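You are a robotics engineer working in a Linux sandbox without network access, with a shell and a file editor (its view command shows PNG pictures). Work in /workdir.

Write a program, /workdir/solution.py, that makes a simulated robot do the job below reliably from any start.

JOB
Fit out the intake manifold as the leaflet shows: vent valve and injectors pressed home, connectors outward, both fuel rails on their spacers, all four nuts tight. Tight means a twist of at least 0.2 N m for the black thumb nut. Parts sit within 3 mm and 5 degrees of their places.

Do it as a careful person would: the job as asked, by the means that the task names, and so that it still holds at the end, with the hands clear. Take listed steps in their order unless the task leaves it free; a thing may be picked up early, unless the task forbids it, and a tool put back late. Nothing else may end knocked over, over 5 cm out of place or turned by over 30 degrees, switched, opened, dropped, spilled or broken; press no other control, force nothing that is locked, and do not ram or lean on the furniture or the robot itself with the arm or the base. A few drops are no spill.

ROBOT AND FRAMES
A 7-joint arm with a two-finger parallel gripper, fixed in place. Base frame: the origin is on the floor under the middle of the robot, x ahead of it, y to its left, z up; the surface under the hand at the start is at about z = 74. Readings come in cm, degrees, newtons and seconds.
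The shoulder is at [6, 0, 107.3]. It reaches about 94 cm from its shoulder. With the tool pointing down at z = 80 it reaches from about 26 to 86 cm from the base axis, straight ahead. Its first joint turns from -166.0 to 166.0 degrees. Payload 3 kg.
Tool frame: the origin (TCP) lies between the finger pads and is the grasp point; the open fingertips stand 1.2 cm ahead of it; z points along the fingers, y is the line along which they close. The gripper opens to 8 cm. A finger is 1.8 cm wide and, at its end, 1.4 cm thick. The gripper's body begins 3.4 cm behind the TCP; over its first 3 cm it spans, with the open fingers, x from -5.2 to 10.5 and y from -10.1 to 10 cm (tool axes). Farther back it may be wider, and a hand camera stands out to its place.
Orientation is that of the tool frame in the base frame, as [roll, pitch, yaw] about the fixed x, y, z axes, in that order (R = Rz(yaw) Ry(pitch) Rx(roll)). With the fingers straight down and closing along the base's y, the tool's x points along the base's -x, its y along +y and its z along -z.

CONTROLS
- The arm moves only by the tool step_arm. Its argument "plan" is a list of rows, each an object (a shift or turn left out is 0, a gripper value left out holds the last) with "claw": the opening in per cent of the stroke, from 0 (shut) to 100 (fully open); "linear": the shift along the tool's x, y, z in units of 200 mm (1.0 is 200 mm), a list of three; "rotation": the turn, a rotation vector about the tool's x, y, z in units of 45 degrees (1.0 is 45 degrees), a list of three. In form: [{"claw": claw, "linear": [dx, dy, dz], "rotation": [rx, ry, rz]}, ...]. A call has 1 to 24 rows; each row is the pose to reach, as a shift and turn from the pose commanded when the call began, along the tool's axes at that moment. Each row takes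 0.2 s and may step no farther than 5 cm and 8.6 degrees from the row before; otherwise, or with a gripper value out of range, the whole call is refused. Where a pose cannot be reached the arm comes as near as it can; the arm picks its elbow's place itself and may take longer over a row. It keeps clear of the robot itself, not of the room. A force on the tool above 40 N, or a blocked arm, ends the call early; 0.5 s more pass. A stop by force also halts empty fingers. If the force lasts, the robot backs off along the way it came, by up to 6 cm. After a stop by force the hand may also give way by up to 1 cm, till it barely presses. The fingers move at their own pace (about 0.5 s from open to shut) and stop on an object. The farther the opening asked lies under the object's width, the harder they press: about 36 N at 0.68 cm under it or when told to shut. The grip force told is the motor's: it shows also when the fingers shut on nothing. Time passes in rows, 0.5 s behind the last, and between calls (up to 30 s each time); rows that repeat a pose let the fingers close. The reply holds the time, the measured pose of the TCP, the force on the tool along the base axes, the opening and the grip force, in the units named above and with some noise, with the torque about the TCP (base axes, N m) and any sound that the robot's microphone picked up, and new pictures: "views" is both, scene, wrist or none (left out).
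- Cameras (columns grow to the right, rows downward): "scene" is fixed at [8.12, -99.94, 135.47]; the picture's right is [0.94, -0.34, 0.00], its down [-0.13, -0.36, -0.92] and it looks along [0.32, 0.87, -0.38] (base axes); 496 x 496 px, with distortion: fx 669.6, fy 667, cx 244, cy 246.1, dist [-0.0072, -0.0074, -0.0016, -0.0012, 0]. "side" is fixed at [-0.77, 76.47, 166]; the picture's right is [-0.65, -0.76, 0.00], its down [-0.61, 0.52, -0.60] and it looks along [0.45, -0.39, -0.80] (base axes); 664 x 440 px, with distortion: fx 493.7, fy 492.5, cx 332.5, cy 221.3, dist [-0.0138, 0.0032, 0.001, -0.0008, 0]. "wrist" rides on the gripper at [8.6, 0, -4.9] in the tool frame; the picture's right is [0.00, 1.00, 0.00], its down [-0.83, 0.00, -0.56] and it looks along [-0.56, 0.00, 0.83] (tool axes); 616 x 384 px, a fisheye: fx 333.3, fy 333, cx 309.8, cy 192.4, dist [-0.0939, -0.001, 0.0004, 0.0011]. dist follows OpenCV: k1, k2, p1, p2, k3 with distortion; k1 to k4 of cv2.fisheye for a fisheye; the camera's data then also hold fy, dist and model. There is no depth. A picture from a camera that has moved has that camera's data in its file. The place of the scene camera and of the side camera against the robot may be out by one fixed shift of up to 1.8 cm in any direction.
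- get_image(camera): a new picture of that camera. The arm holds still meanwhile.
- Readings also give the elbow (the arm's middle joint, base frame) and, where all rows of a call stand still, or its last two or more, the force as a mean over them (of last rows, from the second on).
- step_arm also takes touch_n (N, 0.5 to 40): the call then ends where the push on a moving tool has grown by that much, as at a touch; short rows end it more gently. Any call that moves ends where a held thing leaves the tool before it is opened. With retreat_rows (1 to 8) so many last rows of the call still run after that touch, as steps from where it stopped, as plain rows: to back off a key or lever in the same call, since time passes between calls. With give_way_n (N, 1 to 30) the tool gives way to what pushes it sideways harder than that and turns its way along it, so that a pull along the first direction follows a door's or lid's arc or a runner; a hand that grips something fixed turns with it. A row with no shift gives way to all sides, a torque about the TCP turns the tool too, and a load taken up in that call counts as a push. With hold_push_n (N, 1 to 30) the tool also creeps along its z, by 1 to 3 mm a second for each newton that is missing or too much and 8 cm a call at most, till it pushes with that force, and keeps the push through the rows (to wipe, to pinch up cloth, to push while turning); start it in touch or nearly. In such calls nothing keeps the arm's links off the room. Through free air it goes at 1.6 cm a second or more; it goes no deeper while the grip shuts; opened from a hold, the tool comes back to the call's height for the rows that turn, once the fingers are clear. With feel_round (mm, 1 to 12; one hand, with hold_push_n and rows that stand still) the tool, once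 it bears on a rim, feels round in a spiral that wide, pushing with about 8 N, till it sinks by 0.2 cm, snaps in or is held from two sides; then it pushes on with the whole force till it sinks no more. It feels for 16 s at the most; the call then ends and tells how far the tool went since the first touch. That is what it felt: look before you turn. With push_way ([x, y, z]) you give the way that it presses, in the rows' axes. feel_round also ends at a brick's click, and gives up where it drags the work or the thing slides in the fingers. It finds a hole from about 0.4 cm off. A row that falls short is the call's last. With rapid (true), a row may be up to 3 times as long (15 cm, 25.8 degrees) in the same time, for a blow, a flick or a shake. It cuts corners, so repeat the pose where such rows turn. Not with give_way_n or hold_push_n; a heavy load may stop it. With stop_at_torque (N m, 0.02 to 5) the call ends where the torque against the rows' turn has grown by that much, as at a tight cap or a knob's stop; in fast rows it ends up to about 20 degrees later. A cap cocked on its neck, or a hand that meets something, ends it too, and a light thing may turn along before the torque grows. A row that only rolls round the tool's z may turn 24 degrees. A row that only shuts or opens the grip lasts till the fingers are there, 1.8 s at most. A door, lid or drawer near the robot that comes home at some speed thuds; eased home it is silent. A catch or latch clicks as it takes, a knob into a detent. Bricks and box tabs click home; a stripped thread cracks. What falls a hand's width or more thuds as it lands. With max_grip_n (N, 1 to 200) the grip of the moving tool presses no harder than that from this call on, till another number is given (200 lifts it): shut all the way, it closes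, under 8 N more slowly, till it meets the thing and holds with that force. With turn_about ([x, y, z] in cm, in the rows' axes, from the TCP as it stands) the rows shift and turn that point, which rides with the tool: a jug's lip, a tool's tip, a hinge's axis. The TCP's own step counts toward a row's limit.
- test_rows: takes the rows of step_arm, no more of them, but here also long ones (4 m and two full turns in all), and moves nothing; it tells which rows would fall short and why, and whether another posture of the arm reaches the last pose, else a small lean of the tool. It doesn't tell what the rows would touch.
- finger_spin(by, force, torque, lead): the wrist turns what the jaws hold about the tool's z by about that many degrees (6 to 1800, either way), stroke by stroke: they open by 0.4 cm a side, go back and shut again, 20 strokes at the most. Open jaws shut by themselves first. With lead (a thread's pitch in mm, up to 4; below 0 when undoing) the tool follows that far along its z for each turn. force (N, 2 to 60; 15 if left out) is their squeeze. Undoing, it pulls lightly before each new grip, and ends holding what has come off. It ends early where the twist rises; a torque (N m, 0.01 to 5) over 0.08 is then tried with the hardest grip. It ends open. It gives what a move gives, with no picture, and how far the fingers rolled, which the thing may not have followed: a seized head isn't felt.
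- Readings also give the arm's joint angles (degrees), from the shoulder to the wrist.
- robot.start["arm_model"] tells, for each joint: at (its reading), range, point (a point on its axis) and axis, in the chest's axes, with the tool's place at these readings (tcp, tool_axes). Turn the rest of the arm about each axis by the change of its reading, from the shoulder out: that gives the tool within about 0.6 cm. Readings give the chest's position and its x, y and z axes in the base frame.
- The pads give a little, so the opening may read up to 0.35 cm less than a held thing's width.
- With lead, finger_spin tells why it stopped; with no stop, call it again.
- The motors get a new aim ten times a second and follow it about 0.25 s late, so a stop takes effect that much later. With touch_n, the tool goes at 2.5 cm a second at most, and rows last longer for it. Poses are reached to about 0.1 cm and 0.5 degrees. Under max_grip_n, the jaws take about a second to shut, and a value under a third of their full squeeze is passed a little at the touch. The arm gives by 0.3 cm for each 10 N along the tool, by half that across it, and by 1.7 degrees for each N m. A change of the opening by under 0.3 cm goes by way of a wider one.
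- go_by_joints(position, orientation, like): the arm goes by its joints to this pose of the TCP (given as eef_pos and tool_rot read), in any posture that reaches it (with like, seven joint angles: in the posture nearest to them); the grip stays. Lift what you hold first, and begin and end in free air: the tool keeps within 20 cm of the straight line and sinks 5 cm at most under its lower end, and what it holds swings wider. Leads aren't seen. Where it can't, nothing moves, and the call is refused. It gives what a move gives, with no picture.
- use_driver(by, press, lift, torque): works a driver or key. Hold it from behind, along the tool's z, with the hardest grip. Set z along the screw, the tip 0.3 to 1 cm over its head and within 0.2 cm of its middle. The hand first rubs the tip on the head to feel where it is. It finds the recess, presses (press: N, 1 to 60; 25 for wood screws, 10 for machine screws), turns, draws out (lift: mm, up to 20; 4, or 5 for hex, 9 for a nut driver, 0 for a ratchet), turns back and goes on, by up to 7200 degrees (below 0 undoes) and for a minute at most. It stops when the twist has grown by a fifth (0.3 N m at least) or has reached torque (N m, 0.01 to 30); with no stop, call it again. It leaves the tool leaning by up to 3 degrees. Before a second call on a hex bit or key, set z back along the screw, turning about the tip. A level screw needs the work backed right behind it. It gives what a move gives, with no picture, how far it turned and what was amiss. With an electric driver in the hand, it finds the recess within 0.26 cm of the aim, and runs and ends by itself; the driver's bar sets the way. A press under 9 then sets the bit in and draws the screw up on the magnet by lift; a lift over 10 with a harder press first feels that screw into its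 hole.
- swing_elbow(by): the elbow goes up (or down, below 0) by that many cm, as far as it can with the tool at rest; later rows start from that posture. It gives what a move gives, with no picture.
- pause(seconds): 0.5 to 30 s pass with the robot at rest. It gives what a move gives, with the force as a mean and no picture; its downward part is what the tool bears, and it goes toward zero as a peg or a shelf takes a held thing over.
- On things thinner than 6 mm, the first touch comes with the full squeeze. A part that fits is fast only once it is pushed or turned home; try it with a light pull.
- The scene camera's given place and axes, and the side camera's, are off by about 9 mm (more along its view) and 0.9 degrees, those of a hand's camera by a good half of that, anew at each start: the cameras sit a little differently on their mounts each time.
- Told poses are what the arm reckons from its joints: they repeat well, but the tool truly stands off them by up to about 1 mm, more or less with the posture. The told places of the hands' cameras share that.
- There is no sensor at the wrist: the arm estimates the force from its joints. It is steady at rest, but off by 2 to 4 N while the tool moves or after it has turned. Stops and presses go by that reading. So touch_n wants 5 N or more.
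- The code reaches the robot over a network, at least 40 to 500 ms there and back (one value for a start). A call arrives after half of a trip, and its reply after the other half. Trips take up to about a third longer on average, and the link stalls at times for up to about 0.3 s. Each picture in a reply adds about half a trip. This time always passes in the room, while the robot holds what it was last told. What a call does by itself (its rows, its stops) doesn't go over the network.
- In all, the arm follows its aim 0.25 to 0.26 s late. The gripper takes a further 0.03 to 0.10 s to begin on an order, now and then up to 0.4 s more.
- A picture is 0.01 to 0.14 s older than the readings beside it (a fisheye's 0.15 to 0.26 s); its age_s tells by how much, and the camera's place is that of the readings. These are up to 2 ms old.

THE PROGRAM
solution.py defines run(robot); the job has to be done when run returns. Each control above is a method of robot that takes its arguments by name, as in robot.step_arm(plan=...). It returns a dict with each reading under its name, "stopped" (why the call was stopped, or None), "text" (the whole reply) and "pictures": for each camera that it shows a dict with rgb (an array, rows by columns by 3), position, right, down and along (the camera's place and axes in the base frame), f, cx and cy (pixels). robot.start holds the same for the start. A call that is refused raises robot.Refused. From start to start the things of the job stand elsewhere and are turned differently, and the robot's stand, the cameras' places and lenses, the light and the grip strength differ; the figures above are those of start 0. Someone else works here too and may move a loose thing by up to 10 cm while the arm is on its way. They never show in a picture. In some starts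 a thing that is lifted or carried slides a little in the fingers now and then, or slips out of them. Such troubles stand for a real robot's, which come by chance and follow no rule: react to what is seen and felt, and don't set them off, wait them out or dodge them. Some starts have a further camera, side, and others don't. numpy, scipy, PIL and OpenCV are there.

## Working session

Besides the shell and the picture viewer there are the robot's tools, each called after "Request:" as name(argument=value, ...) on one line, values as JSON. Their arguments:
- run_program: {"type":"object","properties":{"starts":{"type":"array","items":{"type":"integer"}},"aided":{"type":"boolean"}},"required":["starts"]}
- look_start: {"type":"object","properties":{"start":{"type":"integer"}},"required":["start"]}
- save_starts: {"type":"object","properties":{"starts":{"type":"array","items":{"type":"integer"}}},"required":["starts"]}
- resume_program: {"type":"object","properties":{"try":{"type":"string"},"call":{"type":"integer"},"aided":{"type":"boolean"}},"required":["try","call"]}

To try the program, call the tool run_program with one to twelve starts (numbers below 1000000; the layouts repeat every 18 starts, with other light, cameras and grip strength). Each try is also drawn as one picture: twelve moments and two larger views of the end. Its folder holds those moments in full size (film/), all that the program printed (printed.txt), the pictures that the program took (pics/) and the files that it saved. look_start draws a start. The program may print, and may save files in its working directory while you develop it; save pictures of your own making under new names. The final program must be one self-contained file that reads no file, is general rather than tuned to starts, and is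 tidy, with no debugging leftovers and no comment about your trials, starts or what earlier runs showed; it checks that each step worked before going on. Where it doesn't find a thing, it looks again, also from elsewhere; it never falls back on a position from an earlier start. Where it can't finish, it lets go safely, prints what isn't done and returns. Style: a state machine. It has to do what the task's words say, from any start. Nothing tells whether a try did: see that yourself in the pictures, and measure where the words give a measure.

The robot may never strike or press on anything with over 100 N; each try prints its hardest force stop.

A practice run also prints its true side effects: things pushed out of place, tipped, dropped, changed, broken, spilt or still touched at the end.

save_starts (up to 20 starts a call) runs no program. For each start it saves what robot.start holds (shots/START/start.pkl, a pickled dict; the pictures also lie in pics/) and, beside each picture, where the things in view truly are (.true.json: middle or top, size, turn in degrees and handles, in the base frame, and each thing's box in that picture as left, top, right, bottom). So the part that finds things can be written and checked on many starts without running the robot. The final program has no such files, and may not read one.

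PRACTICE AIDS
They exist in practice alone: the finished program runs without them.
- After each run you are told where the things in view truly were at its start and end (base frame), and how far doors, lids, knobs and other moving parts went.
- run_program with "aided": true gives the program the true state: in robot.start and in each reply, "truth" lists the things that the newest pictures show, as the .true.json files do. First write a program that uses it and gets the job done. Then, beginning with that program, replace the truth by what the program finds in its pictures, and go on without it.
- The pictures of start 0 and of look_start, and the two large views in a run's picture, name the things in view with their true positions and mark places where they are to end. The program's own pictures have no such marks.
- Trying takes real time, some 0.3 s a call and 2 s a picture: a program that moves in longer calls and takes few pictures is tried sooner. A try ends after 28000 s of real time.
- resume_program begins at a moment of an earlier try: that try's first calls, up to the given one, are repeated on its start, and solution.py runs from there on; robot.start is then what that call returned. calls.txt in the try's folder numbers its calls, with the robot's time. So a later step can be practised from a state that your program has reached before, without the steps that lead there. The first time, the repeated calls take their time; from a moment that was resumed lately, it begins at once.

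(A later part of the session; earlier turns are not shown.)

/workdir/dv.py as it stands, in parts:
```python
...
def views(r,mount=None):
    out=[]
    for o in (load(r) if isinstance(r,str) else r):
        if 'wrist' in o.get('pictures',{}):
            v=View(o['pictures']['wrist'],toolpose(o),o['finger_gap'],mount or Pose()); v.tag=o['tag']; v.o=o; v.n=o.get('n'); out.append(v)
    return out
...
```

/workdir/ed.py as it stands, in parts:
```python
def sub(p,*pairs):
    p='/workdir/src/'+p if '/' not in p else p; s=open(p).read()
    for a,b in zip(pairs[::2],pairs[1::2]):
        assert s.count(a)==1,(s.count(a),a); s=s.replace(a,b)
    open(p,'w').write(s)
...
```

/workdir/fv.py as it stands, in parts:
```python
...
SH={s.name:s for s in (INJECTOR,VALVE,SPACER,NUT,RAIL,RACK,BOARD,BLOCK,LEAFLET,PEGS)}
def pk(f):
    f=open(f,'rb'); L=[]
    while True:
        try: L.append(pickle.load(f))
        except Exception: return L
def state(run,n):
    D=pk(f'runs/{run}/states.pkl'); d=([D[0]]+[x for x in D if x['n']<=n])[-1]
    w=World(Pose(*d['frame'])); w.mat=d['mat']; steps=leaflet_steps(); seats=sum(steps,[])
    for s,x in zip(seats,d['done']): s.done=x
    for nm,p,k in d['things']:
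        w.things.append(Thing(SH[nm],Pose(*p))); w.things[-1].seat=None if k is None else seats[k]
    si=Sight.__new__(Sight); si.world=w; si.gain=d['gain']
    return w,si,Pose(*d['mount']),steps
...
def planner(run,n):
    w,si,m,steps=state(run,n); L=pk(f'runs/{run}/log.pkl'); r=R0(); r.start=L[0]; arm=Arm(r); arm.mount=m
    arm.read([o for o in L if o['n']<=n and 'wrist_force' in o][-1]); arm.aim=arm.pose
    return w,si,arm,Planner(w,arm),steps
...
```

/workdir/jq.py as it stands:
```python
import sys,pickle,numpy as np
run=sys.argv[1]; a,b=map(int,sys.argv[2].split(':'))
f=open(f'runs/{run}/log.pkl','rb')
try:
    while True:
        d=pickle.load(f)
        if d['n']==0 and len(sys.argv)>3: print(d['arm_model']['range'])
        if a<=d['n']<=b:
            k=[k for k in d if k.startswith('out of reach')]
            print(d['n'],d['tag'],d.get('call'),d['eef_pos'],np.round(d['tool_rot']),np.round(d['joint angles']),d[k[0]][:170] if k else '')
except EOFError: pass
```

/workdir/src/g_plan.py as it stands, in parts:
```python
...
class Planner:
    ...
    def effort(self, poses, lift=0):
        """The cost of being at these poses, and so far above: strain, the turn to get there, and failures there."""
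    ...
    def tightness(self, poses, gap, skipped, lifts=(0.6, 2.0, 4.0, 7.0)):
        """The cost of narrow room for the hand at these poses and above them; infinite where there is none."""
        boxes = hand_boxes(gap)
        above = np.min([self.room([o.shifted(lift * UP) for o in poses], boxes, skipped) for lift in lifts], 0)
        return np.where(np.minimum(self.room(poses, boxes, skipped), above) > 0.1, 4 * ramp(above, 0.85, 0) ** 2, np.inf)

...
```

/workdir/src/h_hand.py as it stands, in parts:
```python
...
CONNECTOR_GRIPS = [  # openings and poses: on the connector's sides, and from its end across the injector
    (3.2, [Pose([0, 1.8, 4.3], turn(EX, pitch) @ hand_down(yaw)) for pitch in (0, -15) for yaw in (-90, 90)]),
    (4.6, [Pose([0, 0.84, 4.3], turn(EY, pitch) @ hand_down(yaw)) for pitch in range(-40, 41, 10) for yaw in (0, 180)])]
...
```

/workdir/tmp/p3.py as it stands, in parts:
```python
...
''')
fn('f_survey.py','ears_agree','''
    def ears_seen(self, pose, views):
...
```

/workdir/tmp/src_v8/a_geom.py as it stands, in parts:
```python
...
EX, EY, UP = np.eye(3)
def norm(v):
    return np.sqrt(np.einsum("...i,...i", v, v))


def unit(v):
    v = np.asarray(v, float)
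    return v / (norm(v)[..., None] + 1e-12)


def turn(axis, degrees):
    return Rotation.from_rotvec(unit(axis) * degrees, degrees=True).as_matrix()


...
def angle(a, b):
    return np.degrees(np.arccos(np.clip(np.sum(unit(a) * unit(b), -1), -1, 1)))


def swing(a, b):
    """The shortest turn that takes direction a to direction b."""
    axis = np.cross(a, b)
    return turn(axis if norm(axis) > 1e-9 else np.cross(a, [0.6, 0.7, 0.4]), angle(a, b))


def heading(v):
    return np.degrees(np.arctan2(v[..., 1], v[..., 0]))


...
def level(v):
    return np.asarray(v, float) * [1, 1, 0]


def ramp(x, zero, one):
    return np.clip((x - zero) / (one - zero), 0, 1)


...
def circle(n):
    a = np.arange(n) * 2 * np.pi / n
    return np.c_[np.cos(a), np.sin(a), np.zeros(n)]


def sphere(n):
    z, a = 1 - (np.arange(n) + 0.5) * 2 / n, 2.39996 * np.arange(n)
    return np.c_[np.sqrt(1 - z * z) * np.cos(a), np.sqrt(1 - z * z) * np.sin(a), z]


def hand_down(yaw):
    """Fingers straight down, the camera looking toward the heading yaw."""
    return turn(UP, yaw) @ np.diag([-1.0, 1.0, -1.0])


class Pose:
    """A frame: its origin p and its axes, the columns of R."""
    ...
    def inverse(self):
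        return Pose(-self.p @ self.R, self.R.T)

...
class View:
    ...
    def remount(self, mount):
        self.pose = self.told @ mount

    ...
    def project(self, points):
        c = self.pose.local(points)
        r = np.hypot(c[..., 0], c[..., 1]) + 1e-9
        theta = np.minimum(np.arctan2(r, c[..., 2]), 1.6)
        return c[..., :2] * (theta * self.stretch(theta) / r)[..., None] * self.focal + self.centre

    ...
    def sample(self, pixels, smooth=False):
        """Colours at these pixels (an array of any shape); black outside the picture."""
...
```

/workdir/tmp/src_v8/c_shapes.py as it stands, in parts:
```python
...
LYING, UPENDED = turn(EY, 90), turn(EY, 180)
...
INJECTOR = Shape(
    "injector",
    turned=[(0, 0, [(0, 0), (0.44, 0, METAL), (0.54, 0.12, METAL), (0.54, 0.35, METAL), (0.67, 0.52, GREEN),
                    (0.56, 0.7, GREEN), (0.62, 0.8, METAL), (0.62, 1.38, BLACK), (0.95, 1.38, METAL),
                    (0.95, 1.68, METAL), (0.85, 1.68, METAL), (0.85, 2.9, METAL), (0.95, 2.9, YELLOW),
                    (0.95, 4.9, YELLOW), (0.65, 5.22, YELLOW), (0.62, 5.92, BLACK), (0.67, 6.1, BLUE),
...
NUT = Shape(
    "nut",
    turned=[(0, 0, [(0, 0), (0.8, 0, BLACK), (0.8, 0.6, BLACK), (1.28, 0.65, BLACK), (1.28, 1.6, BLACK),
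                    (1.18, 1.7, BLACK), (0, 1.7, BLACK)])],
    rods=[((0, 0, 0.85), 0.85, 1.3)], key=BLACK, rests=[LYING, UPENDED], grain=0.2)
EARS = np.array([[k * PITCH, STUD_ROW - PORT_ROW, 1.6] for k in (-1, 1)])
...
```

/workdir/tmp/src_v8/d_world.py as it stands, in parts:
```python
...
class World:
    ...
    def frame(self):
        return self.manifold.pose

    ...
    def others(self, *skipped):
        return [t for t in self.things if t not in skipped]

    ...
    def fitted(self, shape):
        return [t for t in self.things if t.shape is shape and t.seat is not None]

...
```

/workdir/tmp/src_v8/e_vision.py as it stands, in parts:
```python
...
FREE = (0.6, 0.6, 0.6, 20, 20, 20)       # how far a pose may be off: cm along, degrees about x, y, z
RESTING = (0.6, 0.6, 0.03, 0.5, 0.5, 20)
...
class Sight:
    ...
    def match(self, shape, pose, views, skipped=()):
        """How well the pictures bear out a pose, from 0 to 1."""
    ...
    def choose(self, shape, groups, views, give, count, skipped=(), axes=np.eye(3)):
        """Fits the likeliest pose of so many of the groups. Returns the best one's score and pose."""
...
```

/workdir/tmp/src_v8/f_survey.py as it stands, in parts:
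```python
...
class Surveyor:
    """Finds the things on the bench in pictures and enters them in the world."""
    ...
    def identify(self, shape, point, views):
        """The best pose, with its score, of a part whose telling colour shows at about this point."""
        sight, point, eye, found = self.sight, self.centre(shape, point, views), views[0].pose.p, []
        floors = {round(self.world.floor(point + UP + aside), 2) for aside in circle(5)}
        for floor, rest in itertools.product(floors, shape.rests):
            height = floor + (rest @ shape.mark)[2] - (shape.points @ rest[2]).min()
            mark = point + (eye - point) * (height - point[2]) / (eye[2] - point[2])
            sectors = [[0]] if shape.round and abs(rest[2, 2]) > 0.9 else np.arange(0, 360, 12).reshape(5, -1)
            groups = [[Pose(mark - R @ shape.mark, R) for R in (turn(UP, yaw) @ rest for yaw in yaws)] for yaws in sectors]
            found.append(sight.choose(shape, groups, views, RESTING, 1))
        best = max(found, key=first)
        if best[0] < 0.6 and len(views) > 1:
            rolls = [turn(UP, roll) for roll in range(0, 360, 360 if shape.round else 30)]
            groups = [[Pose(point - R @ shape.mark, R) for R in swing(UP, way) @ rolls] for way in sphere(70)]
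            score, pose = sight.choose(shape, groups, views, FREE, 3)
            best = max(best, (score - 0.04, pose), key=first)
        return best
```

View /workdir/v/a.png

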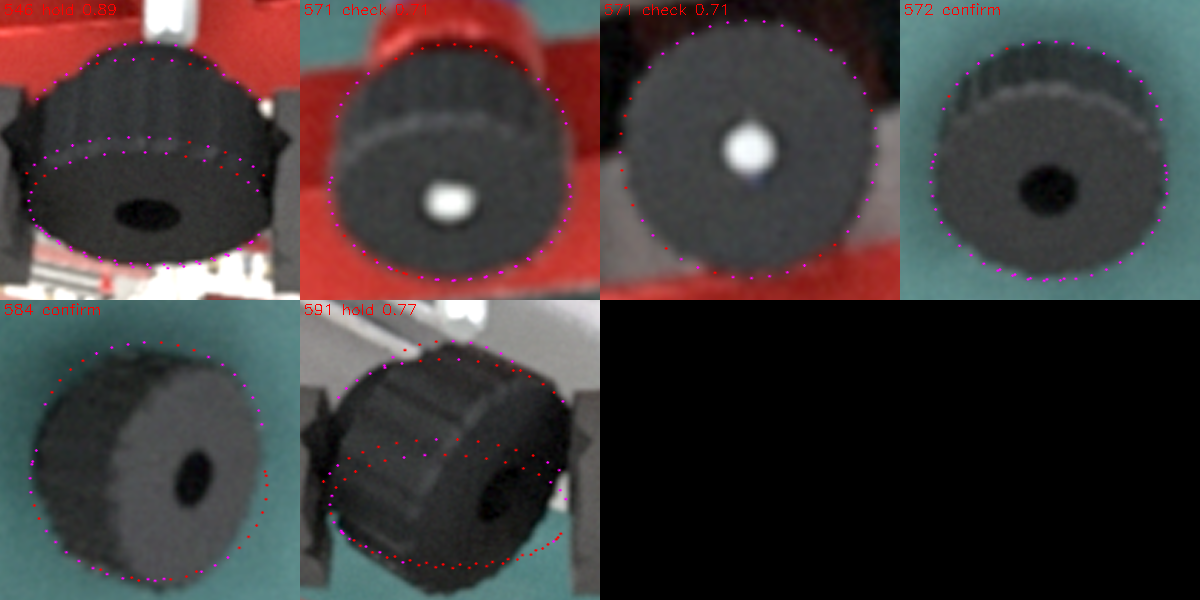

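```bash
cd /workdir && sed -n 60,173p src/e_vision.py; sed -n 52,72p src/c_shapes.py; cat dv.py | head -40
```

```text
    def equations(self, shape, pose, view, reach, skipped):
        """How each edge's miss (pixels) shrinks with a shift of its point; the misses; the weights."""
        points, normals, miss, weight = self.edges(shape, pose, view, reach, skipped)
        moved = view.project(points[:, None] + 0.01 * np.eye(3)) - view.project(points)[:, None]
        return points, np.sum(moved * normals[:, None], 2) / 0.01, miss, weight

    @staticmethod
    def solve(J, miss, weight, gone, give):
        """A step that explains the misses, heedless of stray edges, with gone so far and give in all."""
        step, stiff = np.zeros(J.shape[1]), 3 / np.square(give)
        wide = max(1.0, np.sqrt(np.sum(weight * miss ** 2) / (weight.sum() + 1e-9)))
        for scale in np.geomspace(1.5 * wide, 0.6 * wide ** 0.7, 6):
            w = weight / (1 + ((miss - J @ step) / scale) ** 2)
            step = np.linalg.solve(J.T @ (J * w[:, None]) + np.diag(stiff), J.T @ (w * miss) - stiff * gone)
        return step

    def fit(self, shape, pose, views, give, skipped=(), axes=np.eye(3), reaches=(0.5, 0.3, 0.15, 0.1)):
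        """The pose nearby at which the shape's outline lies on the pictures' edges."""
        gone = np.zeros(6)
        for reach in reaches:
            found = [self.equations(shape, pose, view, reach, skipped) for view in views]
            points, pull, miss, weight = (np.concatenate(column) for column in zip(*found))
            middle = pose(shape.middle)
            J = np.c_[pull @ axes, np.radians(np.cross(points - middle, pull)) @ axes]
            step = self.solve(J, miss, weight, gone, give)
            gone += step
            pose = pose.turned(turn(axes @ step[3:], norm(step[3:])), middle).shifted(axes @ step[:3])
        return pose

    def calibrate(self, views, mount):
        """Fits the manifold's frame and the camera's mount together. Returns the mount."""
        world, gone = self.world, np.zeros(12)
        give = (2, 2, 2, 0.01, 0.01, 5, 1, 1, 1, 1, 1, 1)
        for reach in (0.5, 0.3, 0.2, 0.1, 0.1):
            rows = []
            for view in views:
                points, pull, miss, weight = self.equations(MANIFOLD, world.frame, view, reach, [world.manifold])
                rows.append((np.c_[pull, np.radians(np.cross(points - world.frame.p, pull)), -pull @ view.pose.R,
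                                   -np.radians(np.cross(points - view.pose.p, pull)) @ view.pose.R], miss, weight))
            step = self.solve(*(np.concatenate(column) for column in zip(*rows)), gone, give)
            gone += step
            world.manifold.pose = world.casting.pose = Pose(world.frame.p + step[:3], turn(UP, step[5]) @ world.frame.R)
            mount = mount @ Pose(step[6:9], turn(step[9:], norm(step[9:])))
            for view in views:
                view.remount(mount)
        return mount

    def match(self, shape, pose, views, skipped=()):
        """How well the pictures bear out a pose, from 0 to 1."""
        total, shown = 0.0, 0.12
        for view in views:
            eye = pose.local(view.pose.p)
            skin = shape.skin[np.sum(unit(eye - shape.skin[:, :3]) * shape.skin[:, 3:6], 1) > 0.3, :3]
            seen = self.world.shows(view, pose(skin), skipped)
            if seen.sum() > 3:
                material = shape.cast(eye, unit(skin[seen] - eye))[1]
                inside = self.materials(view, pose(skin[seen]))[np.arange(seen.sum()), material].mean()
                _, _, miss, weight = self.edges(shape, pose, view, 0.15, skipped)
                slack = max(1.4, 0.08 * view.focal[0] / norm(eye - shape.middle))
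                along = np.sum(np.minimum(1, 2 * weight) / (1 + (miss / slack) ** 4)) / (len(miss) + 1)
                total, shown = total + seen.mean() * np.sqrt(inside * along), shown + seen.mean()
        return total / shown

    def choose(self, shape, groups, views, give, count, skipped=(), axes=np.eye(3)):
        """Fits the likeliest pose of so many of the groups. Returns the best one's score and pose."""
        poses = sum(groups, [])
        glance = Glance(shape, np.mean([pose(shape.middle) for pose in poses], 0), views, self.gain)
        scores = iter(glance.scores(poses, 0))
        leads = best_of([max([(next(scores), pose) for pose in group], key=first) for group in groups], 3 * count)
        leads = best_of([glance.nudge(pose, give, axes) for _, pose in leads], count)
        poses = [self.fit(shape, pose, views, give, skipped, axes) for _, pose in leads]
        return max(((self.match(shape, o, views, skipped) - 0.06 * (shape.round and o.axis[2] < 0.9), o) for o in poses), key=first)


class Glance:
    """Rough matches, by colour alone, for many poses about one place."""

    def __init__(self, shape, place, views, gain):
        self.shape, self.patches = shape, []
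        for view in views:
            pixels = view.project(place + sphere(30) * min(shape.height / 2 + 2.5, 0.9 * norm(place - view.pose.p)))
            low, high = np.maximum(0, [pixels.min(0), pixels.max(0)]).astype(int)
            scale = view.focal[0] / norm(place - view.pose.p)
            stride, slack = int(scale / 14) + 1, 0.3 * scale
            looks = evidence(view.smooth[low[1]:high[1]:stride, low[0]:high[0]:stride] * gain)
            if looks.size:
                wide = cv2.dilate(looks, np.ones((2 * int(slack / stride) + 1,) * 2))
                self.patches.append((view, low, stride, (cv2.GaussianBlur(wide, (0, 0), 0.5 * slack / stride), (looks + wide) / 2, looks)))

    def scores(self, poses, sharpness):
        p, R = stack(poses)
        skin, ways, telling = self.shape.aspects
        points = p[:, None] + skin[:, :3] @ np.swapaxes(R, 1, 2)
        total, weight = np.zeros(len(p)), 0.1
        for view, low, stride, levels in self.patches:
            pixels, looks = view.project(points), levels[sharpness]
            x, y = np.moveaxis(np.clip(np.round((pixels - low) / stride).astype(int), 0, np.array(looks.shape[1::-1]) - 1), -1, 0)
            eyes = np.einsum("ni,nij->nj", view.pose.p - p, R) - self.shape.middle
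            facing = telling[(eyes @ ways.T).argmax(1)] * view.holds(pixels)
            total, weight = total + np.sum(facing * looks[y, x, skin[:, 6].astype(int)], 1), weight + facing.sum(1)
        return total / weight

    def nudge(self, pose, give, axes):
        """Improves a pose's score by trying others about it. Returns both."""
        for sharpness, share in enumerate((0.7, 0.45, 0.25)):
            steps = np.random.default_rng(sharpness).normal(size=(50, 6)) * give * share
            turns = Rotation.from_rotvec(steps[:, 3:] @ axes.T, degrees=True).as_matrix()
            middle = pose(self.shape.middle)
            poses = [pose] + [pose.turned(R, middle).shifted(axes @ step[:3]) for R, step in zip(turns, steps)]
            score, pose = max(zip(self.scores(poses, sharpness), poses), key=first)
        return score, pose


        self.height, self.radius = self.points[:, 2].max(), self.points[:, 0].max()
        self.core = self.middle * UP
        marked = self.skin[self.skin[:, 6] == key, :3]
        self.mark = marked.mean(0) if len(marked) else self.middle
        self.rests = [np.eye(3), *rests]

    def cover_band(self, x, y, r0, z0, r1, z1, material):
        for r, z in ((r0, z0), (r1, z1)):
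            self.rims += [(x + r * c, y + r * s, z, -s, c, 0) for c, s, _ in circle(4 * int(1.6 * r / self.grain + 1)) if r]
        length = np.hypot(r1 - r0, z1 - z0)
        count = int(length * (r0 + r1) * np.pi / (2 * self.grain) ** 2) + 1
        for k in range(count):
            t, c, s = (k + 0.5) / count, np.cos(2.4 * len(self.skin)), np.sin(2.4 * len(self.skin))
            r, out = r0 + t * (r1 - r0), (z1 - z0) / length
            self.skin.append((x + r * c, y + r * s, z0 + t * (z1 - z0), out * c, out * s, (r0 - r1) / length, material))

    def cover_block(self, middle, half, material):
        def steps(size, pitch):
            count = int(2 * size / pitch) + 1
            return ((np.arange(count) + 0.5) / count * 2 - 1) * size

"""dev helpers: load logs as Views using the src modules"""
import sys,glob,pickle,types,os,cv2,numpy as np
from mont import mont
np.set_printoptions(precision=2,suppress=True,linewidth=170)
S=types.ModuleType('S'); sys.modules['S']=S; S.LOG=sys.stdout; S.note=lambda *a,**k:print(*a)
for f in sorted(glob.glob('/workdir/src/*.py')): exec(compile(open(f).read(),f,'exec'),S.__dict__)
globals().update({k:v for k,v in S.__dict__.items() if not k.startswith('__')})
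def load(r):
    f=open(glob.glob(f'/workdir/runs/{r}')[0]+'/log.pkl','rb'); L=[]
    while True:
        try: L.append(pickle.load(f))
        except Exception: return L
def toolpose(o): return Pose(o['eef_pos'],Rotation.from_euler('xyz',o['tool_rot'],degrees=True).as_matrix())
def views(r,mount=None):
    out=[]
    for o in (load(r) if isinstance(r,str) else r):
        if 'wrist' in o.get('pictures',{}):
            v=View(o['pictures']['wrist'],toolpose(o),o['finger_gap'],mount or Pose()); v.tag=o['tag']; v.o=o; v.n=o.get('n'); out.append(v)
    return out
def bgr(a,gam=1): return np.ascontiguousarray((255*(np.clip(a,0,255)/255.)**gam).astype(np.uint8)[...,::-1])
def save(im,n='a'): cv2.imwrite(f'/workdir/v/{n}.png',im)
def plane(v,c,w,h,res,ex,ey,grid=0,gam=0.7):
    u=(np.arange(int(w/res)+1)*res-w/2); t=(np.arange(int(h/res)+1)*res-h/2)
    im=bgr(v.sample(v.project(np.array(c)+u[None,:,None]*np.array(ex)+t[:,None,None]*np.array(ey))),gam)
    if grid:
        for a in np.arange(-int(w/2/grid),int(w/2/grid)+1)*grid:
            for b in np.arange(-int(h/2/grid),int(h/2/grid)+1)*grid:
                cv2.circle(im,(int(round((a+w/2)/res)),int(round((b+h/2)/res))),2 if a==0 or b==0 else 1,(255,0,255),-1)
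    return im
def label(im,t): cv2.putText(im,str(t),(3,14),0,.5,(0,0,255),1); return im
SUR={int(d.split('start')[1]):os.path.basename(d) for d in glob.glob('/workdir/runs/00[56]_start*')}
SUR=dict(sorted(SUR.items()))
def P6(x): return Pose(x[:3],Rotation.from_rotvec(x[3:6],degrees=True).as_matrix())
def survey(s):
    x=pickle.load(open('/workdir/cals.pkl','rb'))[s]
    return views(SUR[s],P6(x)),Pose(x[6:9],turn(UP,x[9]))
def overlay(si,shape,pose,v,skipped=(),size=300,half=None,gam=.75,im=None):
    pts,n,miss,w=si.edges(shape,pose,v,0.15,skipped); u=v.project(pts); c=v.project(pose(shape.middle))
    half=half or max(20,1.15*abs(v.project(pose(shape.points))-c).max()); k=size/2/half
    A=np.array([[k,0,size/2-k*c[0]],[0,k,size/2-k*c[1]]])
```

```bash
cd /workdir && cat > t20.py <<'EOF'
from fv import *
import time
name=sys.argv[1]; shape=SH[name]
for run in sys.argv[2:]:
    V=views(run)
    for n,k,nm,p,R in pk(f'runs/{run}/fits.pkl'):
        if nm!=name or not k.startswith(('confirm','hold')): continue
        w,si,m,_=state(run,n); pose=Pose(p,R)
        own=[t for t in w.things if t.shape is shape and not t.seat and norm(t.middle-pose(shape.middle))<(3 if k.startswith('conf') else 99)]
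        w.things=w.others(*own)
        v=[v for v in V if v.n<=n][-1]; v.remount(m)
        base=si.match(shape,pose,[v]); point=pose(shape.mark); t0=time.time()
        groups=[[Pose(point-R@shape.mark,R)] for R in (swing(UP,way) for way in sphere(70))]
        sc,o=si.choose(shape,groups,[v],(0.2,0.2,0.2,20,20,20),4)
        out='%s %d %-9s t%3d %.2f | free %.2f off %d (%.1fs)'%(run[-3:],n,k,angle(pose.axis,UP),base,si.match(shape,o,[v]),angle(o.axis,pose.axis),time.time()-t0)
        if k.startswith('conf') and shape is NUT:
            keep=shape.rests
            for rest in [np.eye(3),turn(EY,53),LYING,UPENDED]:
                shape.rests=[rest]; sc,o=Surveyor(si).identify(shape,point,[v]); out+=' %.2f'%si.match(shape,o,[v])
            shape.rests=keep
        print(out)
EOF
(python3 t20.py nut 034_start165 034_start167 034_start155 > tmp/a.txt & python3 t20.py nut 033_start152 033_start138 034_start168 > tmp/b.txt; wait; cat tmp/a.txt tmp/b.txt)
```

```text
165 15 confirm   t  0 0.79 | free 0.82 off 112 (0.1s) 0.78 0.75 0.75 0.80
165 470 confirm   t  0 0.79 | free 0.83 off 3 (0.1s) 0.78 0.67 0.72 0.74
165 477 hold 0.91 t  0 0.81 | free 0.67 off 81 (0.1s)
165 504 confirm   t  0 0.78 | free 0.79 off 0 (0.1s) 0.79 0.60 0.67 0.70
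165 511 hold 0.86 t  0 0.76 | free 0.68 off 10 (0.1s)
165 538 confirm   t  0 0.83 | free 0.85 off 2 (0.1s) 0.85 0.78 0.76 0.85
165 546 hold 0.89 t  1 0.79 | free 0.81 off 0 (0.1s)
165 572 confirm   t  0 0.83 | free 0.84 off 7 (0.1s) 0.84 0.69 0.83 0.81
165 584 confirm   t  0 0.68 | free 0.85 off 50 (0.1s) 0.70 0.74 0.74 0.77
165 591 hold 0.77 t  1 0.67 | free 0.72 off 18 (0.1s)
167 518 confirm   t  0 0.79 | free 0.84 off 6 (0.1s) 0.81 0.80 0.81 0.83
167 529 confirm   t  0 0.79 | free 0.80 off 109 (0.1s) 0.81 0.76 0.81 0.80
167 536 hold 0.91 t  0 0.81 | free 0.81 off 1 (0.1s)
167 561 confirm   t  0 0.76 | free 0.78 off 2 (0.1s) 0.77 0.77 0.75 0.75
167 568 hold 0.91 t  0 0.81 | free 0.81 off 4 (0.1s)
167 594 confirm   t  0 0.75 | free 0.77 off 0 (0.1s) 0.69 0.55 0.50 0.56
167 602 hold 0.92 t  0 0.82 | free 0.85 off 0 (0.1s)
167 629 confirm   t 90 0.69 | free 0.65 off 65 (0.1s) 0.00 0.37 0.44 0.00
167 644 confirm   t 89 0.72 | free 0.72 off 45 (0.1s) 0.66 0.73 0.73 0.58
167 652 hold 0.81 t  0 0.71 | free 0.72 off 18 (0.1s)
155 500 confirm   t  0 0.81 | free 0.85 off 133 (0.1s) 0.82 0.76 0.81 0.79
155 507 hold 0.91 t  0 0.81 | free 0.82 off 0 (0.1s)
155 533 confirm   t  0 0.77 | free 0.78 off 3 (0.1s) 0.77 0.72 0.79 0.77
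155 541 hold 0.94 t  0 0.84 | free 0.81 off 2 (0.1s)
155 567 confirm   t  0 0.81 | free 0.81 off 60 (0.1s) 0.78 0.75 0.73 0.82
155 575 hold 0.91 t  0 0.81 | free 0.82 off 0 (0.1s)
155 601 confirm   t  0 0.81 | free 0.81 off 2 (0.1s) 0.79 0.77 0.73 0.80
155 609 hold 0.92 t  0 0.82 | free 0.82 off 0 (0.1s)
152 621 confirm   t  0 0.78 | free 0.82 off 32 (0.1s) 0.78 0.73 0.67 0.81
152 635 confirm   t 28 0.41 | free 0.54 off 7 (0.1s) 0.42 0.47 0.44 0.43
152 635 confirm   t 21 0.47 | free 0.60 off 41 (0.1s) 0.45 0.50 0.38 0.44
152 648 confirm   t 28 0.47 | free 0.65 off 96 (0.1s) 0.56 0.50 0.51 0.60
152 655 hold 0.73 t  2 0.63 | free 0.71 off 1 (0.1s)
152 685 confirm   t  0 0.42 | free 0.68 off 6 (0.1s) 0.67 0.44 0.20 0.59
152 685 confirm   t  0 0.64 | free 0.70 off 9 (0.1s) 0.66 0.52 0.56 0.58
152 693 hold 0.86 t  4 0.82 | free 0.82 off 1 (0.1s)
152 694 hold 0.91 t  0 0.81 | free 0.83 off 0 (0.1s)
152 719 confirm   t  0 0.68 | free 0.67 off 51 (0.1s) 0.00 0.33 0.25 0.00
152 727 hold 0.88 t  0 0.78 | free 0.80 off 3 (0.1s)
152 751 confirm   t  0 0.65 | free 0.70 off 5 (0.1s) 0.69 0.58 0.69 0.69
152 758 hold 0.88 t  0 0.78 | free 0.80 off 0 (0.1s)
152 781 confirm   t  0 0.70 | free 0.74 off 2 (0.1s) 0.71 0.67 0.60 0.68
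152 794 confirm   t177 0.84 | free 0.83 off 145 (0.1s) 0.59 0.62 0.57 0.82
152 807 confirm   t178 0.64 | free 0.65 off 145 (0.1s) 0.44 0.43 0.40 0.66
152 821 confirm   t  0 0.70 | free 0.75 off 7 (0.1s) 0.68 0.68 0.71 0.73
152 829 hold 0.90 t  0 0.80 | free 0.70 off 68 (0.1s)
138 491 confirm   t  0 0.83 | free 0.82 off 8 (0.1s) 0.81 0.74 0.75 0.78
138 498 hold 0.96 t  0 0.86 | free 0.86 off 0 (0.1s)
138 521 confirm   t  0 0.84 | free 0.85 off 0 (0.1s) 0.84 0.67 0.68 0.72
138 531 hold 0.89 t  1 0.79 | free 0.73 off 99 (0.1s)
138 555 confirm   t  0 0.78 | free 0.79 off 59 (0.1s) 0.77 0.74 0.76 0.74
138 563 hold 0.90 t  0 0.80 | free 0.82 off 0 (0.1s)
138 586 confirm   t  0 0.72 | free 0.73 off 9 (0.1s) 0.74 0.70 0.68 0.71
138 601 confirm   t175 0.81 | free 0.83 off 173 (0.1s) 0.62 0.67 0.68 0.83
138 616 confirm   t178 0.72 | free 0.67 off 148 (0.1s) 0.47 0.42 0.39 0.68
138 630 confirm   t  0 0.76 | free 0.78 off 4 (0.1s) 0.77 0.75 0.73 0.77
138 658 confirm   t  0 0.86 | free 0.83 off 123 (0.1s) 0.85 0.75 0.78 0.71
138 665 hold 0.88 t  0 0.78 | free 0.70 off 9 (0.1s)
168 567 confirm   t  0 0.72 | free 0.84 off 137 (0.1s) 0.81 0.74 0.66 0.84
168 575 hold 0.80 t  0 0.70 | free 0.76 off 30 (0.1s)
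168 613 confirm   t  0 0.87 | free 0.87 off 175 (0.1s) 0.86 0.82 0.78 0.79
168 620 hold 0.93 t  0 0.83 | free 0.75 off 117 (0.1s)
168 646 confirm   t  0 0.79 | free 0.82 off 11 (0.1s) 0.79 0.77 0.70 0.83
168 654 hold 0.96 t  0 0.86 | free 0.85 off 1 (0.1s)
168 681 confirm   t  0 0.73 | free 0.80 off 128 (0.1s) 0.71 0.74 0.69 0.76
168 690 hold 0.93 t  0 0.83 | free 0.83 off 0 (0.1s)
```

```bash
cd /workdir && sed -n 1,59p src/e_vision.py; python3 ls.py 034_start168 300:340 v | cut -c1-170 | grep -v "^  #3[01]" | head -50
```

```text
# ----------------------------------------------------------------------------- vision

FREE = (0.6, 0.6, 0.6, 20, 20, 20)       # how far a pose may be off: cm along, degrees about x, y, z
RESTING = (0.6, 0.6, 0.03, 0.5, 0.5, 20)
FLAT = (2, 2, 0.01, 0.01, 0.01, 5)


class Sight:
    """Fits shapes to pictures, by the colours within their outlines and the edges along them."""

    def __init__(self, world, view):
        self.world = world
        grey = np.median(self.spread(view, range(-17, 18, 2), (-3.9, -1.2, 1.2, 3.9), LEDGE[2]), 0)
        mat = np.median(self.spread(view, range(-25, 26), (-17, -15.5, 17, 19), 0), 0)
        self.gain = (90 * grey[1] / mat[1] / grey).astype(np.float32)

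    def spread(self, view, xs, ys, z):
        points = self.world.frame([(x, y, z) for x in xs for y in ys])
        return view.sample(view.project(points[self.world.shows(view, points)]))

    def materials(self, view, points):
        return evidence(view.sample(view.project(points), smooth=True) * self.gain)

    def nearest(self, views, point, count):
        """The pictures that show this point best."""
        showing = [view for view in views if self.world.shows(view, point + 0.7 * circle(4)).sum() > 1]
        return sorted(showing or views, key=lambda view: norm(view.pose.p - point))[:count]

    def edges(self, shape, pose, view, reach, skipped):
        """Outline points in sight, each with its normal in the picture, the way to its edge, and a weight."""
        eye = pose.local(view.pose.p)
        points, along = shape.outline(eye)
        keep = self.world.shows(view, pose(points), skipped)
        points, along = points[keep], along[keep]
        aside = 0.02 * unit(np.cross(along, points - eye))
        (near, before), (far, behind) = (shape.cast(eye, unit(points + side * aside - eye)) for side in (-1, 1))
        creases = norm(eye - shape.middle) < 13 and shape is not MANIFOLD  # from close by, shading shows them too
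        keep = ((before != behind) | creases) & (abs(np.minimum(near, far) - norm(points - eye)) < 0.3)
        points, aside, before, behind = pose(points[keep]), aside[keep] @ pose.R.T, before[keep], behind[keep]
        if not len(points):
            return points, np.zeros((0, 2)), np.zeros(0), np.zeros(0)
        pixels = view.project(points)
        normals = unit(view.project(points + 0.01 * along[keep] @ pose.R.T) - pixels) @ [[0, 1], [-1, 0]]
        normals *= np.sign(np.sum(normals * (view.project(points + aside) - pixels), 1))[:, None]
        span = np.maximum(2.0, reach * view.focal[0] / norm(points - view.pose.p))
        offsets = np.arange(-int(2 * span.max()) - 5, int(2 * span.max()) + 6) / 2
        lines = pixels[:, None] + offsets[:, None] * normals[:, None]
        beside = (normals @ [[0, 1], [-1, 0]])[:, None]
        rgb = cv2.GaussianBlur((view.sample(lines + 0.6 * beside) + view.sample(lines - 0.6 * beside)) / 2 * self.gain, (5, 1), 1)
        looks, row = evidence(rgb), np.arange(len(points))
        lean = looks[row, :, before] - looks[row, :, behind]
        step = np.clip(lean[:, 1:-9] - lean[:, 9:-1], 0.4 * creases * (reach < 0.35), 0.6) / 0.6
        slope = norm(rgb[:, 5:-3] - rgb[:, 3:-5])
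        left, mid, right, offsets = slope[:, :-2], slope[:, 1:-1], slope[:, 2:], offsets[5:-5]
        merit = step * mid / (mid + 4) * ((mid >= left) & (mid > right))
        k = np.argmax(merit * np.maximum(0, 1 - 0.6 * (offsets / span[:, None]) ** 2), 1)
        left, mid, right = left[row, k], mid[row, k], right[row, k]
        fine = np.clip((left - right) / (left - 2 * mid + right - 1e-6), -1, 1) / 4
        return points, normals, offsets[k] + fine, merit[row, k]

== SEARCH injector t=756
== CHOOSE injector t=764
== PICK injector t=764
confirm 3 .66 [.12 .98] at [-43.9 -5.9 .9] t90 TRUE [.02 -.1 -.03] t90 y180.0/1
grasp c3.3 w3.7/5.0 True [-44.5 -5.9 1.4] h179 p0 r0
== RIGHT injector t=780
hold .72 [.58 -.66 .29] slant 37.0 [1.87 21.74] at [22.9 -2.8 10.5] t37 TRUE [-.04 -.28 -.12] t33 y-133.0/64
== FIT injector t=803
placing c1.6 [16.77 -10.2 5.] [16.7 -10.9 9.5] h-158 p-36 r0
  #320 13 p=[30.08 -2.67 87.25] F=[-.2 .2 -.9] gap=3.30/40
  #321 5P p=[30.05 -2.69 85.73] F=[-1.1 -.5 -.1] gap=3.30/40
hold .86 [.66 -.7 .27] slant 36.5 [.08 2.3] at [16.8 -10.9 10.4] t0 TRUE [-.06 -.22 -.14] t4 y-107.0/88
line up [.01 -.07 -.01] [.06 2.31]
  #322 3 p=[29.97 -2.72 85.35] F=[-.7 -.1 -.6] gap=3.30/41
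line err [.01 .01 -.02] [-.1 -.02 -.1]
  #323 11 {touch_n: 5} p=[29.97 -2.67 83.93] F=[.2 -.5 .6] gap=3.30/40
  #324 3 p=[29.94 -2.66 83.68] F=[.6 .4 .3] gap=3.30/41
  #325 3 p=[29.95 -2.66 83.51] F=[-.2 1.0 2.8] gap=3.30/41
  #326 3 p=[29.91 -2.54 83.42] F=[-3.8 5.6 10.3] gap=3.30/40 {heard: snap}
  #327 3 p=[29.9 -2.51 83.41] F=[-5.1 6.2 16.3] gap=3.30/40
home True [-.06 .22 -.16] snap
  #328 1 p=[29.9 -2.53 83.4] F=[.7 1.0 -.1] gap=4.18/0 {heard: pop}
  #329 4 p=[31.37 -5.71 87.59] F=[-.3 1.6 -.7] gap=4.18/0
== CHECK injector t=821
  #330 go_by_joints p=[32.19 -8.08 91.76] F=[.2 1.3 -2.3] gap=4.18/0
  #331 5P p=[32.2 -8.07 91.76] F=[.4 1.1 -2.2] gap=7.99/0
  #332 go_by_joints p=[34.26 -3.22 92.49] F=[6.5 .2 4.3] gap=7.99/0
  #333 5P p=[34.25 -3.21 92.49] F=[6.4 .3 4.7] gap=7.99/0
check .75 [-.14 -.05 -.19] [-.6 1.2 -15.6] at [16.6 -11. 8.1] t1 TRUE [.05 -.02 -.19] t0 y-105.0/75
== ADJUST injector t=830
SETBACK no room above a fitted part
== RECOVER injector t=830
  #334 3 p=[36.46 -3.52 95.84] F=[4.3 -.4 3.3] gap=7.99/0
== CHECK injector t=832
  #335 go_by_joints p=[32.16 -8.08 95.86] F=[1.0 1.3 .0] gap=7.99/0
  #336 5P p=[32.24 -8.06 91.77] F=[-.6 1.3 .0] gap=7.99/0
  #337 go_by_joints p=[34.28 -3.23 92.56] F=[4.8 -.6 3.8] gap=7.99/0
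  #338 5P p=[34.25 -3.23 92.41] F=[5.2 -.7 4.5] gap=7.99/0
check .75 [-.14 -.07 -.19] [-.6 1.2 -15.6] at [16.6 -11. 8.1] t1 TRUE [.07 -.03 -.17] t0 y-105.0/75
== ADJUST injector t=844
SETBACK no room above a fitted part
== RECOVER injector t=844
  #339 3 p=[36.5 -3.48 95.76] F=[5.4 -.9 3.6] gap=7.99/0
== CHECK injector t=845
  #340 go_by_joints p=[32.19 -8.03 95.82] F=[.4 1.6 -1.9] gap=7.99/0
```

```bash
cd /workdir && cat > g38.py <<'EOF'
from fv import *
run,n=sys.argv[1],int(sys.argv[2])
w,si,arm,pl,steps=planner(run,n)
print(arm.chain.shoulder,arm.chain.high)
for t in w.fitted(INJECTOR):
  home=w.frame@t.seat.pose
  if t.seat.pose.p[1]>0: continue
  upright = Pose(level(home.p) + t.pose.p * UP, turn(UP, heading(t.pose.R[:, 0])))
  plain = 2 * t.shape.radius + 1.3, [Pose(upright(6.6*UP), w.frame.R @ hand_down(yaw)) for yaw in range(0, 360, 15)]
  tilted = 2 * t.shape.radius + 1.3, [Pose(upright(6.6*UP), w.frame.R @ hand_down(yaw)@turn(EY,p)) for yaw in range(0, 360, 15) for p in (-20,20)]
  print(t.seat.pose.p, norm(level(home.p-arm.chain.shoulder)).round(1),end=': ')
  for gap,poses in [plain,tilted]+[(o,[upright@p for p in ps]) for o,ps in CONNECTOR_GRIPS]:
    e=pl.effort(poses,2.5); ti=pl.tightness(poses,gap,[t]); q=arm.chain.inverse(poses)[0]
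    print('| reach %d room %d best %.1f q3 %.0f'%(np.isfinite(e).sum(),np.isfinite(ti).sum(),(e+ti).min(),q[:,3].min()),end=' ')
  print()
EOF
python3 g38.py 034_start168 333; python3 ls.py 034_start168 576:590 v | cut -c1-150;  python3 ls.py 034_start162 450:458 v | cut -c1-150; python3 jq.py 034_start162 452:456
```

```text
[  6.    -0.01 107.3 ] [164.  99. 164. 174. 164. 179. 119.]
[ -5.59 -10.2    5.  ] 31.5: | reach 21 room 24 best 1.1 q3 171 | reach 30 room 42 best 0.0 q3 158 | reach 2 room 4 best 1.7 q3 169 | reach 15 room 10 best 0.2 q3 151 
[-16.77 -10.2    5.  ] 39.5: | reach 21 room 24 best 0.0 q3 157 | reach 40 room 42 best 0.0 q3 143 | reach 4 room 4 best 0.1 q3 159 | reach 14 room 13 best 0.0 q3 133 
[  5.59 -10.2    5.  ] 26.1: | reach 0 room 24 best inf q3 181 | reach 21 room 41 best 0.3 q3 168 | reach 0 room 4 best inf q3 183 | reach 3 room 10 best 0.7 q3 165 
[ 16.77 -10.2    5.  ] 24.9: | reach 0 room 24 best inf q3 183 | reach 18 room 42 best 0.7 q3 170 | reach 0 room 4 best inf q3 186 | reach 2 room 10 best inf q3 169 

  #576 3 p=[33.06 2.9 90.6] F=[-6.4 -.9 -2.9] gap=2.48/42
line err [-.07 .05 .] [.05 .02 .07]
  #577 10 {touch_n: 5} p=[33.13 2.86 89.42] F=[2.8 -.4 .3] gap=2.48/42
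home True [-. .01 .82]
  #578 1 p=[33.02 2.9 89.43] F=[.3 .5 .0] gap=3.40/0
  #579 4 p=[37.27 3.1 92.88] F=[-.7 .7 -.6] gap=3.40/0
== TIGHTEN nut t=1537
  #580 12 p=[33.01 2.95 91.17] F=[-1.0 .4 -.6] gap=3.88/0
  #581 6 {touch_n: 7} p=[33.01 2.95 90.43] F=[.2 -.3 .6] gap=3.88/0 {out of reach approached as far as the arm can: "row 3 (row 3: the arm would meet 
SETBACK out of reach, approached as far as the arm can
== RECOVER nut t=1543
  #582 3 p=[32.94 2.89 94.41] F=[.3 .2 -2.0] gap=3.88/0
== CHECK nut t=1544
  #583 go_by_joints p=[35.49 -.46 97.97] F=[-6.7 1.6 -4.7] gap=3.88/0
  #584 5P p=[35.49 -.45 97.97] F=[-6.8 1.4 -4.8] gap=7.99/0
  #585 go_by_joints p=[37.45 3.33 97.98] F=[.6 -.4 .2] gap=7.99/0
  #586 5P p=[37.46 3.36 97.89] F=[.5 .4 .3] gap=7.99/0
check .78 [.02 .03 .4] [.3 -. -.1] at [11.2 -7.8 14.] t0 TRUE [-.01 -.1 -.17] t0 y39.0/90
== TIGHTEN nut t=1557
  #587 9 p=[33.12 2.82 91.19] F=[.7 -.1 .4] gap=3.88/0
  #588 6 {touch_n: 7} p=[33.13 2.83 88.68] F=[-.3 .7 -.3] gap=3.88/0
  #589 1 {max_grip_n: 3} p=[33.12 2.8 88.69] F=[-.5 .9 -.2] gap=2.58/5
  #590 1 {max_grip_n: 200} p=[33.12 2.8 88.69] F=[-.6 .8 -.3] gap=3.88/0

  #450 15 {touch_n: 7} p=[34.32 14.22 75.83] F=[-1.7 .1 1.6] gap=4.00/0
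  #451 1 {max_grip_n: 3} p=[34.32 14.23 75.82] F=[-2.2 -.3 1.5] gap=2.58/5
  #452 1 {max_grip_n: 200} p=[34.32 14.23 75.82] F=[-1.9 -.2 1.5] gap=2.52/28
  #453 4 p=[34.37 14.21 78.85] F=[-1.7 .6 -.1] gap=2.52/28
== RIGHT nut t=1198
== FIT nut t=1198
placing c0.2 [11.18 -7.8 12.8] [11.2 -7.7 14.6] h46 p-9 r0
  #454 14 p=[34.28 14.29 81.58] F=[-1.0 .3 .8] gap=2.52/28 row 3: the arm was blocked (arm near the robots body); the
SETBACK stopped in row 3: the arm was blocked (arm near the robot's body); the commanded pose is now the measured one
== RECOVER nut t=1202
  #455 1 {max_grip_n: 200} p=[34.25 14.29 81.57] F=[-2.1 1.2 1.5] gap=2.52/28
  #456 3 p=[34.29 14.26 83.53] F=[-2.6 -.3 -.3] gap=2.52/28
== MOVE_ASIDE nut t=1205
  #457 24 p=[56.64 -4.42 84.54] F=[-1.6 .0 -.7] gap=2.52/28
  #458 13 p=[74.95 -12.02 78.76] F=[-2.3 .7 -.2] gap=2.52/28
452 PICK step_arm [34.32, 14.23, 75.82] [179.  10. 180.] [ -26.   24.   36.  156. -114.   15.  119.] 
453 PICK step_arm [34.37, 14.21, 78.85] [179.  10. 180.] [ -26.   15.   36.  160. -103.   10.  110.] 
454 FIT step_arm [34.28, 14.29, 81.58] [179.  10. 180.] [-26.   5.  37. 165. -84.   4.  94.] 
455 RECOVER step_arm [34.25, 14.29, 81.57] [179.  10. 180.] [-26.   6.  37. 165. -84.   4.  94.] 
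456 RECOVER step_arm [34.29, 14.26, 83.53] [179.  10. 180.] [ 41.  -3. -27. 171. -58.   4.  72.] 
```

```bash
cd /workdir && python3 - <<'EOF'
from ed import *
sub('e_vision.py','''                total, shown = total + seen.mean() * np.sqrt(inside * along), shown + seen.mean()
        return total / shown
''','''                along *= 0.6 + 0.4 * self.bore_seen(pose, view) if shape is NUT else 1
                total, shown = total + seen.mean() * np.sqrt(inside * along), shown + seen.mean()
        return total / shown

    @staticmethod
    def bore_seen(pose, view):
        """How plainly a nut's bore shows where this pose has it. Its outline alone is much the same however it lies."""
        facing = pose.axis @ unit(view.pose.p - pose(NUT.middle))
        face = NUT.height * (facing > 0) * UP
        bore, ring = (view.sample(view.project(pose(face + radius * circle(8))), smooth=True).mean(1) for radius in (0.15, 0.6))
        return ramp(abs(bore - np.median(ring)).max() / (np.median(ring) + 5), 0.1, 0.3) if abs(facing) > 0.25 else 0.6
''')
sub('c_shapes.py','rests=[LYING, UPENDED], grain=0.2','rests=[LYING, UPENDED, turn(EY, 53)], grain=0.2')
sub('f_survey.py','''            found.append(sight.choose(shape, groups, views, RESTING, 1))
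''','''            found.append(sight.choose(shape, groups, views, RESTING, 5 if shape is NUT else 1))
''','''        if best[0] < 0.6 and len(views) > 1:''','''        if best[0] < 0.6 and len(views) > 1:''',
'''sight.choose(shape, groups, views, FREE, 3)''','''sight.choose(shape, groups, views, FREE, 12 if shape is NUT else 3)''')
EOF
sed -i 's/(0.2,0.2,0.2,20,20,20),4)/(0.2,0.2,0.2,20,20,20),12)/; s/%.2f | free/%.2f b%.1f | free/; s/UP),base,/UP),base,si.bore_seen(pose,v),/' t20.py
(python3 t20.py nut 034_start165 034_start167 034_start155 > tmp/a.txt & python3 t20.py nut 033_start152 033_start138 034_start168 > tmp/b.txt; wait; cat tmp/a.txt tmp/b.txt)
```

```text
165 15 confirm   t  0 0.79 b1.0 | free 0.82 off 8 (0.3s) 0.78 0.62 0.75 0.80
165 470 confirm   t  0 0.79 b1.0 | free 0.83 off 2 (0.2s) 0.78 0.55 0.72 0.73
165 477 hold 0.91 t  0 0.81 b1.0 | free 0.66 off 147 (0.3s)
165 504 confirm   t  0 0.78 b1.0 | free 0.80 off 0 (0.2s) 0.79 0.68 0.67 0.54
165 511 hold 0.86 t  0 0.76 b1.0 | free 0.75 off 0 (0.2s)
165 538 confirm   t  0 0.83 b1.0 | free 0.85 off 2 (0.2s) 0.85 0.64 0.69 0.85
165 546 hold 0.89 t  1 0.79 b1.0 | free 0.81 off 0 (0.3s)
165 572 confirm   t  0 0.83 b1.0 | free 0.84 off 4 (0.2s) 0.84 0.63 0.83 0.81
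165 584 confirm   t  0 0.68 b1.0 | free 0.85 off 50 (0.2s) 0.54 0.85 0.77 0.65
165 591 hold 0.77 t  1 0.56 b0.2 | free 0.75 off 83 (0.3s)
167 518 confirm   t  0 0.79 b1.0 | free 0.84 off 3 (0.2s) 0.81 0.63 0.81 0.83
167 529 confirm   t  0 0.79 b1.0 | free 0.83 off 99 (0.2s) 0.81 0.70 0.81 0.80
167 536 hold 0.91 t  0 0.81 b1.0 | free 0.83 off 0 (0.3s)
167 561 confirm   t  0 0.76 b1.0 | free 0.79 off 1 (0.2s) 0.77 0.68 0.80 0.75
167 568 hold 0.91 t  0 0.81 b1.0 | free 0.82 off 0 (0.2s)
167 594 confirm   t  0 0.75 b1.0 | free 0.77 off 0 (0.2s) 0.69 0.55 0.56 0.56
167 602 hold 0.92 t  0 0.75 b0.6 | free 0.78 off 0 (0.2s)
167 629 confirm   t 90 0.69 b1.0 | free 0.73 off 1 (0.2s) 0.00 0.55 0.41 0.00
167 644 confirm   t 89 0.72 b1.0 | free 0.72 off 45 (0.2s) 0.57 0.73 0.73 0.58
167 652 hold 0.81 t  0 0.71 b1.0 | free 0.72 off 33 (0.3s)
155 500 confirm   t  0 0.81 b1.0 | free 0.83 off 43 (0.2s) 0.82 0.61 0.81 0.79
155 507 hold 0.91 t  0 0.81 b1.0 | free 0.82 off 1 (0.2s)
155 533 confirm   t  0 0.77 b1.0 | free 0.80 off 1 (0.2s) 0.77 0.61 0.79 0.77
155 541 hold 0.94 t  0 0.84 b1.0 | free 0.81 off 2 (0.3s)
155 567 confirm   t  0 0.81 b1.0 | free 0.82 off 3 (0.2s) 0.78 0.60 0.73 0.82
155 575 hold 0.91 t  0 0.81 b1.0 | free 0.83 off 0 (0.3s)
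155 601 confirm   t  0 0.81 b1.0 | free 0.82 off 1 (0.2s) 0.79 0.60 0.73 0.80
155 609 hold 0.92 t  0 0.82 b1.0 | free 0.82 off 0 (0.2s)
152 621 confirm   t  0 0.78 b1.0 | free 0.80 off 17 (0.3s) 0.78 0.69 0.62 0.81
152 635 confirm   t 28 0.32 b0.0 | free 0.56 off 104 (0.2s) 0.34 0.50 0.47 0.43
152 635 confirm   t 21 0.40 b0.3 | free 0.56 off 42 (0.3s) 0.37 0.50 0.47 0.44
152 648 confirm   t 28 0.47 b1.0 | free 0.64 off 92 (0.2s) 0.56 0.54 0.50 0.60
152 655 hold 0.73 t  2 0.57 b0.6 | free 0.80 off 116 (0.3s)
152 685 confirm   t  0 0.42 b1.0 | free 0.68 off 6 (0.2s) 0.67 0.48 0.56 0.46
152 685 confirm   t  0 0.64 b1.0 | free 0.70 off 9 (0.2s) 0.66 0.48 0.56 0.45
152 693 hold 0.86 t  4 0.82 b1.0 | free 0.83 off 1 (0.3s)
152 694 hold 0.91 t  0 0.81 b1.0 | free 0.83 off 0 (0.3s)
152 719 confirm   t  0 0.68 b1.0 | free 0.67 off 47 (0.2s) 0.00 0.35 0.35 0.00
152 727 hold 0.88 t  0 0.71 b0.6 | free 0.73 off 3 (0.3s)
152 751 confirm   t  0 0.65 b1.0 | free 0.70 off 5 (0.2s) 0.69 0.49 0.70 0.69
152 758 hold 0.88 t  0 0.78 b1.0 | free 0.81 off 0 (0.2s)
152 781 confirm   t  0 0.70 b1.0 | free 0.74 off 2 (0.2s) 0.71 0.64 0.61 0.53
152 794 confirm   t177 0.84 b1.0 | free 0.84 off 135 (0.2s) 0.59 0.63 0.52 0.82
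152 807 confirm   t178 0.64 b1.0 | free 0.65 off 145 (0.2s) 0.44 0.44 0.47 0.66
152 821 confirm   t  0 0.70 b1.0 | free 0.75 off 7 (0.2s) 0.68 0.54 0.69 0.73
152 829 hold 0.90 t  0 0.80 b1.0 | free 0.81 off 0 (0.3s)
138 491 confirm   t  0 0.83 b1.0 | free 0.82 off 8 (0.2s) 0.81 0.63 0.74 0.78
138 498 hold 0.96 t  0 0.86 b1.0 | free 0.86 off 0 (0.3s)
138 521 confirm   t  0 0.84 b1.0 | free 0.86 off 0 (0.2s) 0.84 0.59 0.70 0.66
138 531 hold 0.89 t  1 0.79 b1.0 | free 0.66 off 66 (0.2s)
138 555 confirm   t  0 0.78 b1.0 | free 0.76 off 3 (0.2s) 0.77 0.59 0.76 0.74
138 563 hold 0.90 t  0 0.80 b1.0 | free 0.82 off 0 (0.2s)
138 586 confirm   t  0 0.72 b1.0 | free 0.74 off 6 (0.2s) 0.74 0.56 0.76 0.71
138 601 confirm   t175 0.81 b1.0 | free 0.83 off 173 (0.2s) 0.62 0.73 0.57 0.83
138 616 confirm   t178 0.72 b1.0 | free 0.71 off 82 (0.2s) 0.47 0.49 0.47 0.68
138 630 confirm   t  0 0.76 b1.0 | free 0.79 off 2 (0.2s) 0.77 0.59 0.76 0.77
138 658 confirm   t  0 0.86 b1.0 | free 0.85 off 4 (0.2s) 0.85 0.74 0.80 0.71
138 665 hold 0.88 t  0 0.78 b1.0 | free 0.80 off 0 (0.3s)
168 567 confirm   t  0 0.72 b1.0 | free 0.79 off 49 (0.2s) 0.81 0.68 0.65 0.84
168 575 hold 0.80 t  0 0.70 b1.0 | free 0.75 off 44 (0.3s)
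168 613 confirm   t  0 0.87 b1.0 | free 0.87 off 175 (0.2s) 0.86 0.68 0.80 0.79
168 620 hold 0.93 t  0 0.83 b1.0 | free 0.75 off 117 (0.3s)
168 646 confirm   t  0 0.79 b1.0 | free 0.82 off 11 (0.2s) 0.79 0.64 0.64 0.83
168 654 hold 0.96 t  0 0.86 b1.0 | free 0.79 off 93 (0.3s)
168 681 confirm   t  0 0.73 b1.0 | free 0.82 off 14 (0.2s) 0.71 0.62 0.70 0.76
168 690 hold 0.93 t  0 0.83 b1.0 | free 0.83 off 0 (0.3s)
```

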